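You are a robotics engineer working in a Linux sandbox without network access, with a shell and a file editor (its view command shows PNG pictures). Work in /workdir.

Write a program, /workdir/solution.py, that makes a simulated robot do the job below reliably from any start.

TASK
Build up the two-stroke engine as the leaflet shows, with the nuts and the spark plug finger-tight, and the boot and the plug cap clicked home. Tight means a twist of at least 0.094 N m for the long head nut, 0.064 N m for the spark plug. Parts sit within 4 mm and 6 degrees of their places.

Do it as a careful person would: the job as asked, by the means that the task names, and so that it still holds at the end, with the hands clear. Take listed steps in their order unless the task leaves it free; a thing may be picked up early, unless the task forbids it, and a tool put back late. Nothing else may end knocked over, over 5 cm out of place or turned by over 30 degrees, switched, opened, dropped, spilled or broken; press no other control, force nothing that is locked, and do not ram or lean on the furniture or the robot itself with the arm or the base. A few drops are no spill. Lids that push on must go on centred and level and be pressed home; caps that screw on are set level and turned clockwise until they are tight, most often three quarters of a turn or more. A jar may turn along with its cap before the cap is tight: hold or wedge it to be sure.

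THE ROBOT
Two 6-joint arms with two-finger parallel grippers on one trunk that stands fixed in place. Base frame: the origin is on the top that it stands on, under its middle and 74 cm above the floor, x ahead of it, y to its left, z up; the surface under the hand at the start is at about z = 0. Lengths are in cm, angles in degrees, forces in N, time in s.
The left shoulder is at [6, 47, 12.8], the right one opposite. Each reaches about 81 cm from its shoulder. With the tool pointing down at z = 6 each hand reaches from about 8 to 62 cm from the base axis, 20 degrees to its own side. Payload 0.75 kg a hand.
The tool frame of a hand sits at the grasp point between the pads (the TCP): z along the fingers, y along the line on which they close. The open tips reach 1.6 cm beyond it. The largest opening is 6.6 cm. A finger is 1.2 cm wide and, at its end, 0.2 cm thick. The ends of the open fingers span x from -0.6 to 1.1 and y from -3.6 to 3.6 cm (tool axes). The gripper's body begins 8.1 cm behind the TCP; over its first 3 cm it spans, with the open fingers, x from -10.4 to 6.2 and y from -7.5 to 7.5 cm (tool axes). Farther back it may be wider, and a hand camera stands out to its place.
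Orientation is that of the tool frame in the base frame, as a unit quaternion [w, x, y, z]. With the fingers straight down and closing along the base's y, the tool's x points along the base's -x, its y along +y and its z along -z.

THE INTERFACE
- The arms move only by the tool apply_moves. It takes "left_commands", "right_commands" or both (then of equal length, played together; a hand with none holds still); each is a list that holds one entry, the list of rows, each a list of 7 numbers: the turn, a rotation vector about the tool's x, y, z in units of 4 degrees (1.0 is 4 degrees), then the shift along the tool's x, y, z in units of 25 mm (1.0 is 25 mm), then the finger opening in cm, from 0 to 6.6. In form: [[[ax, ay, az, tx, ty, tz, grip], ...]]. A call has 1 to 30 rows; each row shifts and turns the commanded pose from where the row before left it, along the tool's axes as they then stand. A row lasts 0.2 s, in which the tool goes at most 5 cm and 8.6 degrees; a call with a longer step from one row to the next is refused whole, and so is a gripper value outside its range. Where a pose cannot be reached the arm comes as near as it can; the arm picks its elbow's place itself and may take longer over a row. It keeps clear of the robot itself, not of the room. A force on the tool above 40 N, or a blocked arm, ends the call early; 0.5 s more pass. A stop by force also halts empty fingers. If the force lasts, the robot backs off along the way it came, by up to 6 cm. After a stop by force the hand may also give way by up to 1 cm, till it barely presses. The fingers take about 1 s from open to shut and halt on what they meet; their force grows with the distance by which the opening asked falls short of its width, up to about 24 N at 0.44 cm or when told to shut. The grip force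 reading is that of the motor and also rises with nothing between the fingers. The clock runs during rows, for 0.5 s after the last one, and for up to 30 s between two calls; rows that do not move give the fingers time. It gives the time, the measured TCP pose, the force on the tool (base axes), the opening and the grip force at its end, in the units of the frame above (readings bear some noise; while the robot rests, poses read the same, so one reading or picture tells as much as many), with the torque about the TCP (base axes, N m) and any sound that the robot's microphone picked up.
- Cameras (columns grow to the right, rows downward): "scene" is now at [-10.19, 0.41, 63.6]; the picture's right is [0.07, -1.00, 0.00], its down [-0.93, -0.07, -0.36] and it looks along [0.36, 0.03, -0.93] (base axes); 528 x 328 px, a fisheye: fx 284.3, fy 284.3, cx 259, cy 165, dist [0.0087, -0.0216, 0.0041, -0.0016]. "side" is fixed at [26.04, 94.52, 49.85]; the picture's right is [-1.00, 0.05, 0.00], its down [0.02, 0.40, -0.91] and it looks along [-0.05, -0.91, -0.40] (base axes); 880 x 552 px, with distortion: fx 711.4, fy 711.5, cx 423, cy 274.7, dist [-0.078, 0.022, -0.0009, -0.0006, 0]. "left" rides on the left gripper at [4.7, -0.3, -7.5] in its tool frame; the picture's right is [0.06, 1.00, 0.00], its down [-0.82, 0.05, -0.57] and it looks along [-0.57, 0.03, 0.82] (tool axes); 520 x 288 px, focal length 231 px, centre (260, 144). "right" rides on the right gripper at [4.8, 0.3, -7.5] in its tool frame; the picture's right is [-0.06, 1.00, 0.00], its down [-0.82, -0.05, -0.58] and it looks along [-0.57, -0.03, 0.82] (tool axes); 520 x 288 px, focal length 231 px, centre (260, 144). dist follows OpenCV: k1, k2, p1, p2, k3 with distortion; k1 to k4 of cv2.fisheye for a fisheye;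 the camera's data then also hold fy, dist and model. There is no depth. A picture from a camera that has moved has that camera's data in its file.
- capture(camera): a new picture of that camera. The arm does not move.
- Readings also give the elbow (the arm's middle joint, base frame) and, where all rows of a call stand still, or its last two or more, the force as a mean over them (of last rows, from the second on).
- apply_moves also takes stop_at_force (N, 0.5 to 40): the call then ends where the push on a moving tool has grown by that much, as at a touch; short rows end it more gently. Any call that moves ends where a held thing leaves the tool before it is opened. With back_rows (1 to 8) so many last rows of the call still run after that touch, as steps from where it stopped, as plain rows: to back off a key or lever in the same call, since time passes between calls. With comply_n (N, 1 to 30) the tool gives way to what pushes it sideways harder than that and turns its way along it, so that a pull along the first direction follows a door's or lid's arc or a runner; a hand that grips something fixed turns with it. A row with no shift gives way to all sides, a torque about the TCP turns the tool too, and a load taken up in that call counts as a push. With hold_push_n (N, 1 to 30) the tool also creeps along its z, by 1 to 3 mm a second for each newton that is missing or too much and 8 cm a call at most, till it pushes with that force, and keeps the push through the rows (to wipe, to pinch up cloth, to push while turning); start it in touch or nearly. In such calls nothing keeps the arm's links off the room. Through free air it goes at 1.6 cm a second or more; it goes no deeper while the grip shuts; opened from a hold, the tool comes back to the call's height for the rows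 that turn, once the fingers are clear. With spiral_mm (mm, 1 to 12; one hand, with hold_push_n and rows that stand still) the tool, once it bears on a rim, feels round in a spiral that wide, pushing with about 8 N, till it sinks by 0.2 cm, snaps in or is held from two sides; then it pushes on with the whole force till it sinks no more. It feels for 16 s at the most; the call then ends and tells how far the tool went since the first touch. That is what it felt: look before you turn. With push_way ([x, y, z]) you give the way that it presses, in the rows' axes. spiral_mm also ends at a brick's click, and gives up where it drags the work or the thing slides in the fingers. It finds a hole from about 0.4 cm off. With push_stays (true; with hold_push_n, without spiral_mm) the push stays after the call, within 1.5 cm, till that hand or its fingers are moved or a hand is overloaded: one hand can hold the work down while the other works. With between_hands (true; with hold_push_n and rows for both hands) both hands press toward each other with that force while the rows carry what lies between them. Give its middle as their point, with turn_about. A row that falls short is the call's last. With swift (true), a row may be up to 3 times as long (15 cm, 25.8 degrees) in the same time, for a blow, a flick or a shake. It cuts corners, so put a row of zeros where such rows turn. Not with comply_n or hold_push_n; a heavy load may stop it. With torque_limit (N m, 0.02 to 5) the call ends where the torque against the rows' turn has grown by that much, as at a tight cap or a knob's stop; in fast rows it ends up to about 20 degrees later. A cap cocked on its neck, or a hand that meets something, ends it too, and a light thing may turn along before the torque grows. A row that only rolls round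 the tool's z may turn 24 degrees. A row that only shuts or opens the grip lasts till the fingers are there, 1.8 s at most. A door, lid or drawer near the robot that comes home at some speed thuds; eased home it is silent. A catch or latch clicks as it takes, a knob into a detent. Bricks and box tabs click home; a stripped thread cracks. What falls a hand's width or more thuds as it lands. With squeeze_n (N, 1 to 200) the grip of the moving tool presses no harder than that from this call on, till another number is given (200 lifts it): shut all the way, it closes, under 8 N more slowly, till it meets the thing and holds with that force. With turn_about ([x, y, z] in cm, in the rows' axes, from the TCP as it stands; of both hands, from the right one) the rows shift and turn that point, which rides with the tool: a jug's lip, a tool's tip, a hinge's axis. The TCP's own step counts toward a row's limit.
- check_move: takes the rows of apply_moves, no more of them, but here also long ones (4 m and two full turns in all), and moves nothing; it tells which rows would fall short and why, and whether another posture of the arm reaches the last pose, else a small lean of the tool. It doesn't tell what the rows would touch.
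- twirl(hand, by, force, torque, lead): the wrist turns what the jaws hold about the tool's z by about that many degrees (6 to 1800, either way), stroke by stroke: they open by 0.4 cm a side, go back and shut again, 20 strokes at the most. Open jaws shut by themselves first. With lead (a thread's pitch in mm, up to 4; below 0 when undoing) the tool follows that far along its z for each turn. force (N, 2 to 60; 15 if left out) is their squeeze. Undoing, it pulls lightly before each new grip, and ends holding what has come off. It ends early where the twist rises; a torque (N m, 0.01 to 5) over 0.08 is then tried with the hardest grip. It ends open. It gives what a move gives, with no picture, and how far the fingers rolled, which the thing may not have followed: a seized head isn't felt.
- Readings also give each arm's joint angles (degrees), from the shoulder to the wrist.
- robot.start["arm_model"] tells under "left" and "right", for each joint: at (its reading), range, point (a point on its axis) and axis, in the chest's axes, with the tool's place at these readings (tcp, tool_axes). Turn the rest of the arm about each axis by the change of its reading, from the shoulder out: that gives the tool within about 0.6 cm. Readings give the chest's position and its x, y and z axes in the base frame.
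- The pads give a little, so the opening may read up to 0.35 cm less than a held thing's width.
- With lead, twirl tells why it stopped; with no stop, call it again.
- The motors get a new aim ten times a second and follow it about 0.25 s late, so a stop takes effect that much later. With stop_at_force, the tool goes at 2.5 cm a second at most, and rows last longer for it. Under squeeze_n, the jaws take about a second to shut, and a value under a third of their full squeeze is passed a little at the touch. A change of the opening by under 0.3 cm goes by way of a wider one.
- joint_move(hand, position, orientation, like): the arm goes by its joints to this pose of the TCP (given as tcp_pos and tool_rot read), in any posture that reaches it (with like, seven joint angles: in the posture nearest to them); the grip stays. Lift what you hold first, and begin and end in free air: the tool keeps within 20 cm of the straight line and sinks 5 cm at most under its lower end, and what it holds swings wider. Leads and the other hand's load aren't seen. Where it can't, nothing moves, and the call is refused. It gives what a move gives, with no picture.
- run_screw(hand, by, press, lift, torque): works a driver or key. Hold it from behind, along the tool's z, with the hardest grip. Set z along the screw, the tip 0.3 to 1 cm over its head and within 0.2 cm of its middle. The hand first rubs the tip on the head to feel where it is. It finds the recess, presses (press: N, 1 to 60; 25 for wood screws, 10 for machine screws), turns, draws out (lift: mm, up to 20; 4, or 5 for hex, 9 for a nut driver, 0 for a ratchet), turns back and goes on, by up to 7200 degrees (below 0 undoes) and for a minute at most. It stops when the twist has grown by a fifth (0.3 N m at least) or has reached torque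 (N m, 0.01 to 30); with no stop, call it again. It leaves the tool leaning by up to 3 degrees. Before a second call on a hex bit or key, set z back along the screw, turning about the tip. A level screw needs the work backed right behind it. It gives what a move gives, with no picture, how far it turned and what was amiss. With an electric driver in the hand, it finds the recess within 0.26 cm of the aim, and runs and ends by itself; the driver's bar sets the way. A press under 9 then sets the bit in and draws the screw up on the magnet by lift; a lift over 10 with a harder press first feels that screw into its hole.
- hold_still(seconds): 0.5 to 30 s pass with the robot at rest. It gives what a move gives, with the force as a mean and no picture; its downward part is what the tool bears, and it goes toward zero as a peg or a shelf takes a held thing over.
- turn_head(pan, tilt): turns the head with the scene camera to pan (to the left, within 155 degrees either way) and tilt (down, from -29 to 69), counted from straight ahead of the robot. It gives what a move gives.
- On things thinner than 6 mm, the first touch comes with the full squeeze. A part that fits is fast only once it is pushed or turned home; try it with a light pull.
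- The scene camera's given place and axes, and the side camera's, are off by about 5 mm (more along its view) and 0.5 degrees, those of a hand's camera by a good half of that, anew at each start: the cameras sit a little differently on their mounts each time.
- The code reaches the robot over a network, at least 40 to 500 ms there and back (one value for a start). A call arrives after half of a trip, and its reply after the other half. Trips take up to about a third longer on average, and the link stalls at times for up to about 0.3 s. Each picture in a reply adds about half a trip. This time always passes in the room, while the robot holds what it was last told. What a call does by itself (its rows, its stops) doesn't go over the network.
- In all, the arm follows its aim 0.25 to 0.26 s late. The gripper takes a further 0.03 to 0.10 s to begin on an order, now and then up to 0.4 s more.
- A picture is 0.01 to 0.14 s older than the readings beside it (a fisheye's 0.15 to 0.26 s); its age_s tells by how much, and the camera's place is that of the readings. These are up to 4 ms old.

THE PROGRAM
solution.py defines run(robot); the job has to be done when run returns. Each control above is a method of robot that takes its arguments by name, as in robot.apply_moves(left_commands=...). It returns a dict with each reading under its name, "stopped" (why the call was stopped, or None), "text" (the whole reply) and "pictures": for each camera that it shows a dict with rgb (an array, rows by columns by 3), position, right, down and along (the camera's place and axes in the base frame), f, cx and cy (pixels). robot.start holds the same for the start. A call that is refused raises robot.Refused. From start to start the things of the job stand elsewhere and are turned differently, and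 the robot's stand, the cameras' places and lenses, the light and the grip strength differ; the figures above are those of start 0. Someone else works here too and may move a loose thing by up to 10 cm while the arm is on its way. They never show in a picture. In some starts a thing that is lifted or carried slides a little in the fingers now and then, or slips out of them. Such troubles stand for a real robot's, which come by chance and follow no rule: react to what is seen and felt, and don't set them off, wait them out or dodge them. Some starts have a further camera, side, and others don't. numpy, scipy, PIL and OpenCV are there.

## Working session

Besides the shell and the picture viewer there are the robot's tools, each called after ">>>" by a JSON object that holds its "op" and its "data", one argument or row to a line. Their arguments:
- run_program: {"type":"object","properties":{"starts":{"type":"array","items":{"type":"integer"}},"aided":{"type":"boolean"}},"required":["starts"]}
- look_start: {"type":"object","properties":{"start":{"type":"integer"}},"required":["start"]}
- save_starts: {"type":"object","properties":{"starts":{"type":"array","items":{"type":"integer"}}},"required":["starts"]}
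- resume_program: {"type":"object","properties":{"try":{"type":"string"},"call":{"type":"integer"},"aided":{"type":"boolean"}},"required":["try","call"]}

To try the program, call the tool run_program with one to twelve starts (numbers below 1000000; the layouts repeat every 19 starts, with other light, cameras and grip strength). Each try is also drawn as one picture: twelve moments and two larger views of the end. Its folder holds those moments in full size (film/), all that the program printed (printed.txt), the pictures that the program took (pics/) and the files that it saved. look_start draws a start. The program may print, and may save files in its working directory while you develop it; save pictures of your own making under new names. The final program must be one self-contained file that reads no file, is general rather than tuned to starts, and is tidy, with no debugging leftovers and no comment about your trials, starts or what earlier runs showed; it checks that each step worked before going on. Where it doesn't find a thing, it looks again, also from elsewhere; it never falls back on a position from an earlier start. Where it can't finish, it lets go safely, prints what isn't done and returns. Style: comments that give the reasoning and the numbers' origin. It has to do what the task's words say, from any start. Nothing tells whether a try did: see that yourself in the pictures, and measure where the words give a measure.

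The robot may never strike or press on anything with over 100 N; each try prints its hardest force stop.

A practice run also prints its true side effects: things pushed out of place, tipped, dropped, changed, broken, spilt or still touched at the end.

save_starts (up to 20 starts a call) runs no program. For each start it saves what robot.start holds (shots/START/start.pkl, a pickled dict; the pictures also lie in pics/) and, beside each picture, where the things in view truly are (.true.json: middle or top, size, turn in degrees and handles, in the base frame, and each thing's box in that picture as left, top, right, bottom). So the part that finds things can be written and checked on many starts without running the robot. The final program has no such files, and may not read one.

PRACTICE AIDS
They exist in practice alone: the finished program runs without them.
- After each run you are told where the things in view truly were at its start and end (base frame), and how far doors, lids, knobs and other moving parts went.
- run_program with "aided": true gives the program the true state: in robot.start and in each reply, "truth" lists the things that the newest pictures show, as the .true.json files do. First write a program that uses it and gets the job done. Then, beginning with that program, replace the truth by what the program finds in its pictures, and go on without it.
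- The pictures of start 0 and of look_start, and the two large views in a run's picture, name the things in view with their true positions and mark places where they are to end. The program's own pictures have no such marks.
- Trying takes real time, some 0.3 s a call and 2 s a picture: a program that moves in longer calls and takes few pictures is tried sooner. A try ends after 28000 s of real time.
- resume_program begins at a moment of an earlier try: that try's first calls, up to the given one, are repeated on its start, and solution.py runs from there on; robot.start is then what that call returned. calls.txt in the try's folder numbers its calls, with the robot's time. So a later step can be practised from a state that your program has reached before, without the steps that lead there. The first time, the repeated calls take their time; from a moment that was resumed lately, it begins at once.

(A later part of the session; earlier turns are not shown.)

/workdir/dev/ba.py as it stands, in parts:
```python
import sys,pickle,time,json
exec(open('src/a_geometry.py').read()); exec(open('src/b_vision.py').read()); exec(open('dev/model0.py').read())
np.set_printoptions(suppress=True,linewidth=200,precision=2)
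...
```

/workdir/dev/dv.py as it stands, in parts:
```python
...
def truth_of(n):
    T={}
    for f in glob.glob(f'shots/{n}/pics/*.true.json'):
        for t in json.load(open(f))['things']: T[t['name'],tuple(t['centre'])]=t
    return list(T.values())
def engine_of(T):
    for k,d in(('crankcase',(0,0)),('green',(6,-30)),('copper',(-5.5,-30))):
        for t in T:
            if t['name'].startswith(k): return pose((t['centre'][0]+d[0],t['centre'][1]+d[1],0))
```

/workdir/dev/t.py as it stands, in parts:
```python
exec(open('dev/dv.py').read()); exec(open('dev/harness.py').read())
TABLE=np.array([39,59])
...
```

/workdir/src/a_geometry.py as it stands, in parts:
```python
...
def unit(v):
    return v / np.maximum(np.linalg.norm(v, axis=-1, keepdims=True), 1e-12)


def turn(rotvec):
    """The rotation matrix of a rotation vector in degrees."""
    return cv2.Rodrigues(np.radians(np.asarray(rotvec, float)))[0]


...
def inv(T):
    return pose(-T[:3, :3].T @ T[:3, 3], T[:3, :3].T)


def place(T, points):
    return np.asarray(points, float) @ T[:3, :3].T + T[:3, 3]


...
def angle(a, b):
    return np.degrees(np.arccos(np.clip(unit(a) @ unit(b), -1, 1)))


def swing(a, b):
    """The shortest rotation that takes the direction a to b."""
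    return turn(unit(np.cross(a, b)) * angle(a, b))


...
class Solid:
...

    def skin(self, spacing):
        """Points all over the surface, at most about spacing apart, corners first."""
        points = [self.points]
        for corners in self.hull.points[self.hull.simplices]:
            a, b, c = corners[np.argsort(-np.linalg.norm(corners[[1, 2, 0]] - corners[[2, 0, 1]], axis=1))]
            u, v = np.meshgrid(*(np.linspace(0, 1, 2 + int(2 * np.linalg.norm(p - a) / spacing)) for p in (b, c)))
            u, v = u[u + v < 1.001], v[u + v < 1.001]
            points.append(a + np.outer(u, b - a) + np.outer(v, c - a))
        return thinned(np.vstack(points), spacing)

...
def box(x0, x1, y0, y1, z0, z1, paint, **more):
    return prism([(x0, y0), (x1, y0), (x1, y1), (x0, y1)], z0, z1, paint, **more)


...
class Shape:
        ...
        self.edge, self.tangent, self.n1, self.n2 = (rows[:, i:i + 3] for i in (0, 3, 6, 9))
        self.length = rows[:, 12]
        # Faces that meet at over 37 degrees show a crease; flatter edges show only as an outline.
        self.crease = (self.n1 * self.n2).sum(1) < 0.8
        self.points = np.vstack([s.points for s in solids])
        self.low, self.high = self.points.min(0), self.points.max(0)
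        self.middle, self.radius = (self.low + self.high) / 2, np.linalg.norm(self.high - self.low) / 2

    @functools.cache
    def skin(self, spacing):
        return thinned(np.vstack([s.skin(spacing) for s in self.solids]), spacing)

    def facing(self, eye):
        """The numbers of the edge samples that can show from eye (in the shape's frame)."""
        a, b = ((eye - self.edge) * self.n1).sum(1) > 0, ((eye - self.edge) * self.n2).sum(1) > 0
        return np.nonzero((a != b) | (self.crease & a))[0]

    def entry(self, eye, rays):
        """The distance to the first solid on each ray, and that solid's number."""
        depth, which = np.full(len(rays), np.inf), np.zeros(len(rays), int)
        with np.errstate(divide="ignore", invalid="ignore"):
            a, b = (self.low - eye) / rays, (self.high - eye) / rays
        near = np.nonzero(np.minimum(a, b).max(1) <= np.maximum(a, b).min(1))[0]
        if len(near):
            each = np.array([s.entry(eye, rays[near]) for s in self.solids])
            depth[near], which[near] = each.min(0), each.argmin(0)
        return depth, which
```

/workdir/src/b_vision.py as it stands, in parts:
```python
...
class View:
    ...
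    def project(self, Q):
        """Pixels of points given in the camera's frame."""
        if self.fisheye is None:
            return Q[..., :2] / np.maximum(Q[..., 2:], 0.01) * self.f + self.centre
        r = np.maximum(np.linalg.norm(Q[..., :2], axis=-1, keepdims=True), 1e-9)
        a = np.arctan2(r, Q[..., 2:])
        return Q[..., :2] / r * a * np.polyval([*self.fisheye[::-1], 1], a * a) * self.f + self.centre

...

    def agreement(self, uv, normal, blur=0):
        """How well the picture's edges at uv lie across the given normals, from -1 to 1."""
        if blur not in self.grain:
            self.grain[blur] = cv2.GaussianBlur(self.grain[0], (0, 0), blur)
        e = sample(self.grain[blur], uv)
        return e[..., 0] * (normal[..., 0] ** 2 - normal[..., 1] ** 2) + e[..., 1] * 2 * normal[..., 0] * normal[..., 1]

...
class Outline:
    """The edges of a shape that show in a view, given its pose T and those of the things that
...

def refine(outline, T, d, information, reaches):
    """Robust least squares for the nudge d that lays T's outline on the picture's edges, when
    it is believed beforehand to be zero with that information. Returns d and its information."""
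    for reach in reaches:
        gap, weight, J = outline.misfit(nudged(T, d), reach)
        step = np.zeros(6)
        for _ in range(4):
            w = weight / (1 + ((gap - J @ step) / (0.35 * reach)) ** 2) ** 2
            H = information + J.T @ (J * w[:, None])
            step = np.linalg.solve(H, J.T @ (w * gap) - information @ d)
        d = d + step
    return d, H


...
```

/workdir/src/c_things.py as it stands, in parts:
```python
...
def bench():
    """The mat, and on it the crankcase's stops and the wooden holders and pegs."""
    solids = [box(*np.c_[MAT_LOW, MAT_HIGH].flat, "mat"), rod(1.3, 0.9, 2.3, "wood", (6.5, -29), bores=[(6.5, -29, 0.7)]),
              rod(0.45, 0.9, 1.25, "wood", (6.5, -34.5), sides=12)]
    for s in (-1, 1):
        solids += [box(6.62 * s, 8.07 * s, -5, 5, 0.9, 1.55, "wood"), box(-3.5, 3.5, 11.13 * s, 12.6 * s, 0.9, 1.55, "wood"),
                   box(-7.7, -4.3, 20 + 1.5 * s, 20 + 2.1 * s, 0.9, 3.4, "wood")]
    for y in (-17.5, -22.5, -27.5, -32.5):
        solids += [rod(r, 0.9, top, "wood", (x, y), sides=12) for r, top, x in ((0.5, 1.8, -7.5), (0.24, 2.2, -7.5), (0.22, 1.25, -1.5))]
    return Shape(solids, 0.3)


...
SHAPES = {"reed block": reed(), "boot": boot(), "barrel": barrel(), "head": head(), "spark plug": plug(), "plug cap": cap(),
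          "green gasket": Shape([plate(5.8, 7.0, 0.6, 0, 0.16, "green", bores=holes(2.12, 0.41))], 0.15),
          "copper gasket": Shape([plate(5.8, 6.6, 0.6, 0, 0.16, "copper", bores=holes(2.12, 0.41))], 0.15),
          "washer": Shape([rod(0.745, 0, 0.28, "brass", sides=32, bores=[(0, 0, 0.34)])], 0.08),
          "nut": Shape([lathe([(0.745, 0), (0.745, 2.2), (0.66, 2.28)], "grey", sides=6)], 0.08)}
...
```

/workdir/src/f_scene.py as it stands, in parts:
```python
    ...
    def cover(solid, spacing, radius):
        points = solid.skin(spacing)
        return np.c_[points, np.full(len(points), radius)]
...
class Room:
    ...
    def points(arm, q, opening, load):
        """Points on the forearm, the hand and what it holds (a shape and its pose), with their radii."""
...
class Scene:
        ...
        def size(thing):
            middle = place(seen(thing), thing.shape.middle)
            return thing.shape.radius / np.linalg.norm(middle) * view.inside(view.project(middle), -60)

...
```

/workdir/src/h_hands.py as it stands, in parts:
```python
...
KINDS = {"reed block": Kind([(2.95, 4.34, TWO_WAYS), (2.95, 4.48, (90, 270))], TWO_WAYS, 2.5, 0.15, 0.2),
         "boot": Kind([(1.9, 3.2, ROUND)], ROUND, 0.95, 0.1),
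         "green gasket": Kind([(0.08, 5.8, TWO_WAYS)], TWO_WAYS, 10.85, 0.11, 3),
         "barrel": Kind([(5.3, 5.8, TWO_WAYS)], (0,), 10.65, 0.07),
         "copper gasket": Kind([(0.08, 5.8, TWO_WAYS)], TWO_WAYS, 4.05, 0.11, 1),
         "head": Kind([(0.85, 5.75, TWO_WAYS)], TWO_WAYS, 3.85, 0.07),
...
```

View /workdir/dev/v.png

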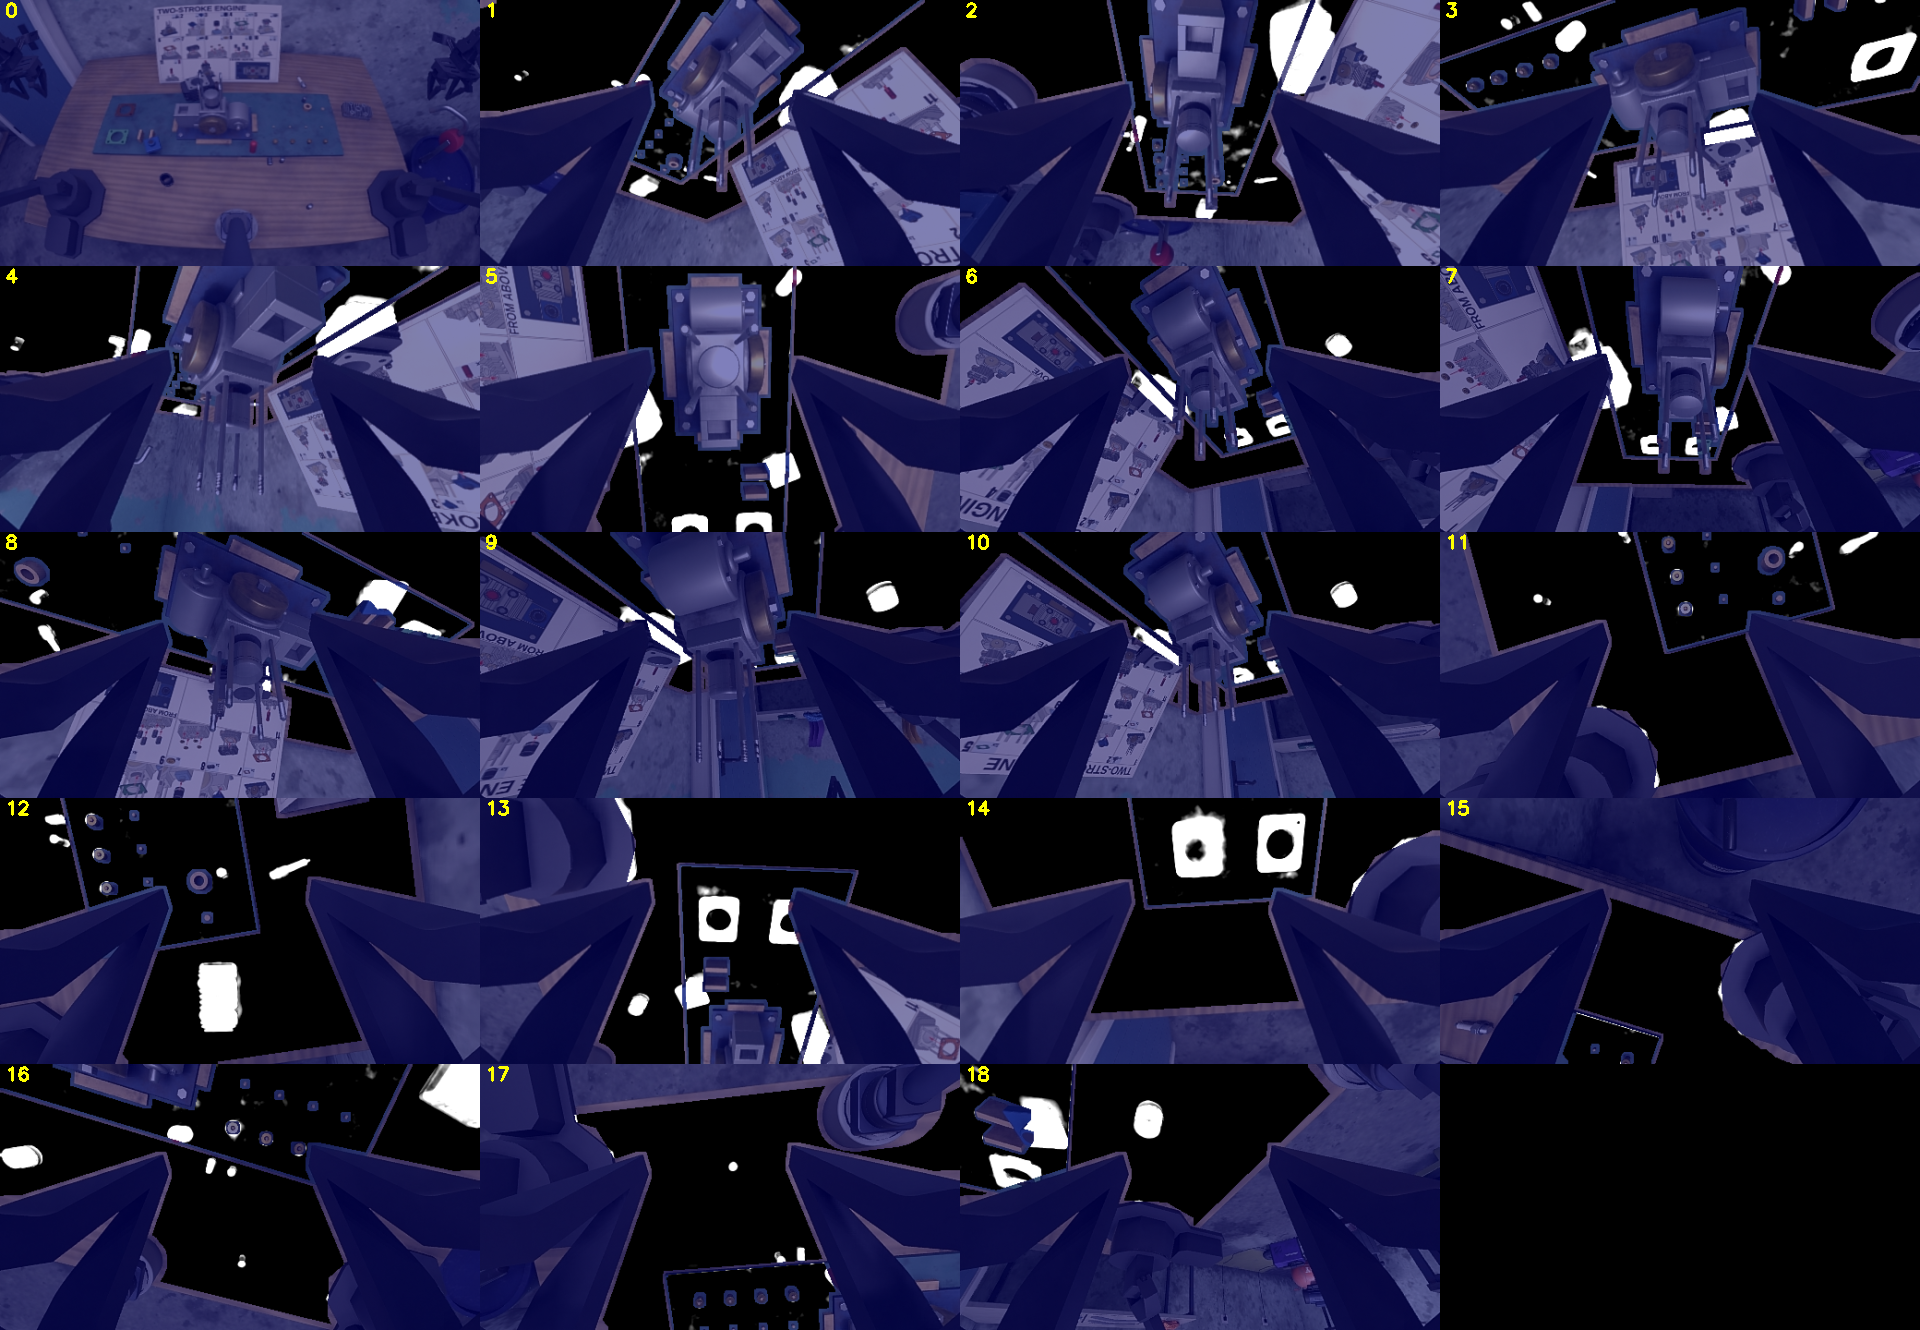

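```bash
cd /workdir; cat > dev/t2.py <<'EOF'
exec(open('dev/dv.py').read())
for n in range(19):
    T=truth_of(n); E=engine_of(T)[:3,3]
    print(n,E[:2],' | '.join(f"{t['name'].split()[-1] if 'reed' not in t['name'] else 'reed'} {np.round(t['centre']-E,1)} {t['tilt']:.0f}".replace('[','').replace(']','').replace('  ',' ') for t in T if any(k in t['name'] for k in('reed','plug','boot'))))
EOF
python dev/t2.py; ls runs/009_start8/dbg | grep post | sed 's/post//;s/.pkl//' | sort -n | tr '\n' ' '
```

```text
0 [19.5  1.5] reed -15.1 17.6  2.4 0 | plug  8. -23.5  4.3 0 | cap  5.4 -41.8  2.7 0 | boot 16.9 14.7 1.6 90
1 [29.5  1.5] reed -2.5 48.4 2.4 136 | plug 10. -3.8 4.3 0 | cap -11.7 -21.3  3.6 0 | boot -20.5 13.9  1.6 0
2 [19.5  1.5] reed 12.4 15.9 3.3 0 | plug  9.3 -11.8  4.3 0 | cap  1.5 -33.4  3.6 0 | boot 3.2 15.  2.5 0
3 [34.5 -3.5] reed -13.9 21.1  2.4 0 | plug -4.7 -42.7  3.4 0 | cap 15.2 -19.5  2.7 0 | boot 2.2 39.6 2. 19
4 [29.5  6.5] reed -14.4 15.  2.4 0 | plug -9.1 -6.8 4.3 0 | cap -4. -30.6  3.6 0 | boot -11.8 -14.3  2.5 0
5 [29.5  6.5] reed -15.3 13.5  2.4 0 | plug  9.5 -30.9  4.3 0 | cap  2.2 -26.8  3.6 0 | boot -18.7 -20.1  1.6 0
6 [34.5  6.5] reed -7.8 42.3 2.1 72 | plug 12.1 -7.6 4.3 0 | cap 17.4 -39.1  2.7 0 | boot -10.4  9.6  2.5 0
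7 [29.5  1.5] reed -13.6 25.7  2.4 0 | plug 17.4 -11.9  1.6 72 | cap 19. -29.4  2.7 0 | boot 13.4 -7.7 2.5 0
8 [34.5  6.5] reed -16.2 23.8  2.4 0 | plug -11.6 -17.1  4.3 0 | cap -27.7 -25.8  2.7 0 | boot 10.3 -0.4 2.5 0
9 [34.5 -3.5] reed 13.6 19.9 3.3 0 | plug 12. -39.4  3.4 0 | cap 16.9 -12.7  2.7 0 | boot -3.4 -17.6  2.5 0
10 [29.5  1.5] reed -9.2 15.  2.6 49 | plug -17. -15.  0.8 96 | cap -11.7 -22.1  3.6 0 | boot 13.5 8.6 2.5 0
11 [34.5  6.5] reed -3.3 39.7 2.4 0 | plug 10. -29.5  4.3 0 | cap 18.1 -32.7  2.7 0 | boot 16.8 15.3 1.6 90
12 [29.5  1.5] reed -16.8 16.3  2.4 0 | plug 12.7 5.2 4.3 0 | cap  7.3 -41.5  2.7 0 | boot -2.7 37.5 2.5 0
13 [34.5  6.5] reed -10.  16.9  3.3 0 | plug 20.2 -29.3  0.8 95 | cap -10.3 -11.  3.6 0 | boot -20.7 12.  1.6 0
14 [34.5  6.5] reed -13.6 19.8  2.4 0 | plug -2.9 -43.1  3.4 0 | cap -11.4 -44.1  2.7 0 | boot 17.2 23.1 1.6 0
15 [34.5  6.5] reed -16.2 31.  2.1 72 | plug 16.1 -22.2  3.4 0 | cap -14.2 -29.9  2.7 0 | boot 15.6 9.6 2. 20
16 [24.5  1.5] reed 17.9 2.3 2.1 72 | plug  8.9 -42.  3.4 0 | cap -11.5 -33.2  3.6 0 | boot 16.9 25.4 1.6 90
17 [34.5 -3.5] reed 16.9 12.5 2.1 72 | plug -13.5 -40.2  3.4 0 | cap -4.8 -13.8  3.6 0 | boot -13.4 -14.3  2.1 21
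18 [29.5  1.5] reed 11.2 -0.1 3.3 0 | plug -1.2 -24.7  4.3 0 | cap 16.3 -17.6  2.7 0 | boot 2.9 39.3 2.1 23
6 8 10 12 15 18 20 22 24 27 32 35 37 50 53 58 60 62 69 71 77 80 82 90 94 102 106 108 124 127 132 135 137 145 148 153 156 158 171 176 183 185 187 200 204 210 213 215 222 224 229 232 234 246 249 255 258 260 269 271 276 278 280 290 293 297 
```

```bash
cd /workdir; python dev/show.py 009_start8 r77,r82,r127,r135,r183,r187 1.2 3
```

```text
(no output)
```

View /workdir/dev/v.png

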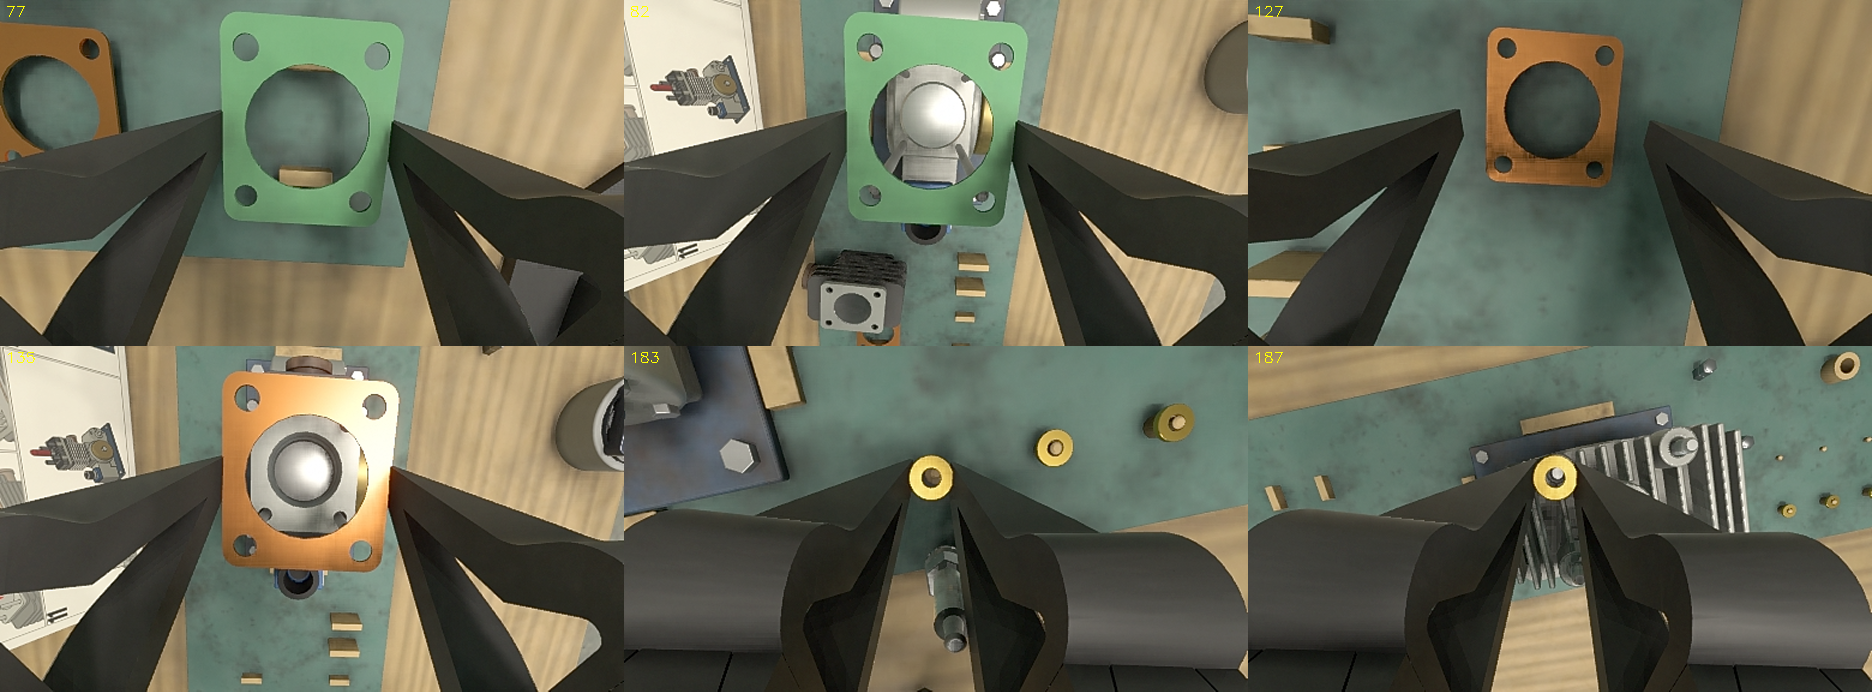

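```bash
cd /workdir; python - <<'EOF'
import re
s=open('src/b_vision.py').read()
s=s.replace('''def refine(outline, T, d, information, reaches):''','''class Outlines:
    """The outlines of one shape in several views; here the poses are in the base frame."""

    def __init__(self, views, shape, T, others, limit):
        self.each = []
        for view in views:
            C = inv(view.T)
            self.each.append((C, Outline(view, shape, C @ T, view.fingers + [(s, C @ To) for s, To in others], limit)))
        self.shares = np.sqrt([outline.weight.sum() + 1e-6 for _, outline in self.each])

    def score(self, T, blur=0):
        return np.average([outline.score(C @ T, blur) for C, outline in self.each], 0, self.shares)

    def misfit(self, T, reach):
        gaps, weights, changes = zip(*(outline.misfit(C @ T, reach) for C, outline in self.each))
        changes = [J @ np.kron(np.eye(2), C[:3, :3]) for J, (C, _) in zip(changes, self.each)]
        return np.concatenate(gaps), np.concatenate(weights), np.vstack(changes)


def refine(outline, T, d, information, reaches):''')
s=s.replace('''    def agreement(self, uv, normal, blur=0):''','''    def cover(self, shape, T):
        """The pixels that a shape covers, given its pose in the camera's frame."""
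        mask = np.zeros(self.size[::-1], np.uint8)
        for solid in shape.solids:
            Q = place(T, solid.points)
            if self.fisheye is not None or Q[:, 2].min() < 1:
                Q = place(T, solid.skin(1.5))
            if Q[:, 2].max() > 1:
                cv2.fillConvexPoly(mask, cv2.convexHull(np.int32(8 * self.project(Q[Q[:, 2] > 1]))), 1, shift=3)
        return mask

    def agreement(self, uv, normal, blur=0):''')
open('src/b_vision.py','w').write(s)
s=open('src/a_geometry.py').read()
s=s.replace('''    def skin(self, spacing):
        """Points all over''','''    @functools.cache
    def skin(self, spacing):
        """Points all over''')
s=s.replace('''    def facing(self, eye):''','''    @functools.cache
    def faces(self):
        """For each face on which the shape can lie still: its outward normal, and by how many
        degrees the shape may be tipped before it falls over."""
        volumes = [s.hull.volume for s in self.solids]
        mass = np.average([s.points.mean(0) for s in self.solids], 0, volumes)
        planes, faces = np.unique(ConvexHull(self.points).equations.round(4), axis=0), []
        for *normal, d in planes:
            height = -(mass @ normal + d)
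            inward = -(planes[:, :3] @ (mass + height * np.array(normal)) + planes[:, 3])
            slant = np.linalg.norm(np.cross(planes[:, :3], normal), axis=1)
            tip = np.degrees(np.arctan2((inward[slant > 0.01] / slant[slant > 0.01]).min(), height))
            faces += [(unit(np.array(normal)), tip)] * bool(tip > 0)
        return sorted(faces, key=lambda face: -face[1])

    def facing(self, eye):''')
s=s.replace('''    return turn(unit(np.cross(a, b)) * angle(a, b))''','''    return turn(unit(np.cross(a, b) + 1e-9 * X) * angle(a, b))''')
open('src/a_geometry.py','w').write(s)
s=open('src/c_things.py').read()
s=s.replace('''box(-7.7, -4.3, 20 + 1.5 * s, 20 + 2.1 * s, 0.9, 3.4, "wood")]''','''box(-7.7, -4.3, 20 + 1.5 * s, 20 + 2.1 * s, 0.9, 3.4, "wood")]
        solids += [box(x - 1, x + 1, 30 + 2.5 * s, 30 + 3.1 * s, 0.9, 1.9, "wood") for x in (-6, 5.5)]''')
open('src/c_things.py','w').write(s)
EOF
cat > dev/t.py <<'EOF'
exec(open('dev/dv.py').read()); exec(open('dev/harness.py').read())
for k,s in SHAPES.items():
    out=[]
    for n,t in s.faces():
        if not any(angle(turn(y*Z)@n,m)<12 for m,_ in out for y in KINDS[k].turns): out.append((n,t))
    print(k,[(n.round(2).tolist(),round(t)) for n,t in out])
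EOF
python dev/t.py; python dev/show.py 009_start8 77,82,127,135 1.8 2 >/dev/null
```

```text
reed block [([-0.0, -0.77, -0.64], 35), ([-0.0, 0.0, 1.0], 21), ([-0.69, -0.0, 0.72], 18), ([-0.0, -0.67, 0.74], 16), ([-0.95, -0.0, -0.31], 13), ([-1.0, -0.0, -0.0], 5), ([0.0, -1.0, -0.0], 5), ([-0.0, -0.0, -1.0], 4), ([-0.3, -0.39, 0.87], 1), ([-0.3, 0.39, 0.87], 1)]
boot [([0.0, 0.0, -1.0], 48), ([-0.0, -0.0, 1.0], 42), ([0.99, -0.13, 0.04], 8)]
barrel [([-1.0, -0.0, 0.0], 48), ([1.0, -0.0, -0.0], 48), ([0.0, 0.0, -1.0], 42), ([-0.0, 0.0, 1.0], 40), ([-0.0, 1.0, -0.0], 20), ([-0.0, -1.0, -0.0], 3)]
head [([0.0, -0.0, -1.0], 69), ([-0.0, 0.0, 1.0], 59), ([-0.0, -1.0, 0.05], 3), ([-1.0, 0.0, -0.02], 2), ([-0.45, -0.88, -0.12], 0), ([-0.45, 0.88, -0.12], 0)]
spark plug [([-0.0, 0.0, -1.0], 13), ([0.0, -0.0, 1.0], 4), ([-0.06, -0.99, 0.09], 4)]
plug cap [([0.0, 0.0, -1.0], 13), ([0.0, -0.0, 1.0], 10), ([0.13, -0.99, -0.0], 8)]
green gasket [([0.0, 0.0, -1.0], 88), ([-0.0, 0.0, 1.0], 88), ([-1.0, -0.0, -0.0], 2), ([-0.0, -1.0, -0.0], 1)]
copper gasket [([0.0, 0.0, -1.0], 88), ([-0.0, 0.0, 1.0], 88), ([-1.0, -0.0, -0.0], 2), ([-0.0, -1.0, -0.0], 1)]
washer [([0.0, 0.0, -1.0], 79), ([-0.0, 0.0, 1.0], 79), ([-0.96, -0.29, 0.0], 6)]
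nut [([-0.0, 0.0, 1.0], 36), ([-0.87, -0.5, 0.0], 30), ([0.0, 0.0, -1.0], 23)]
```

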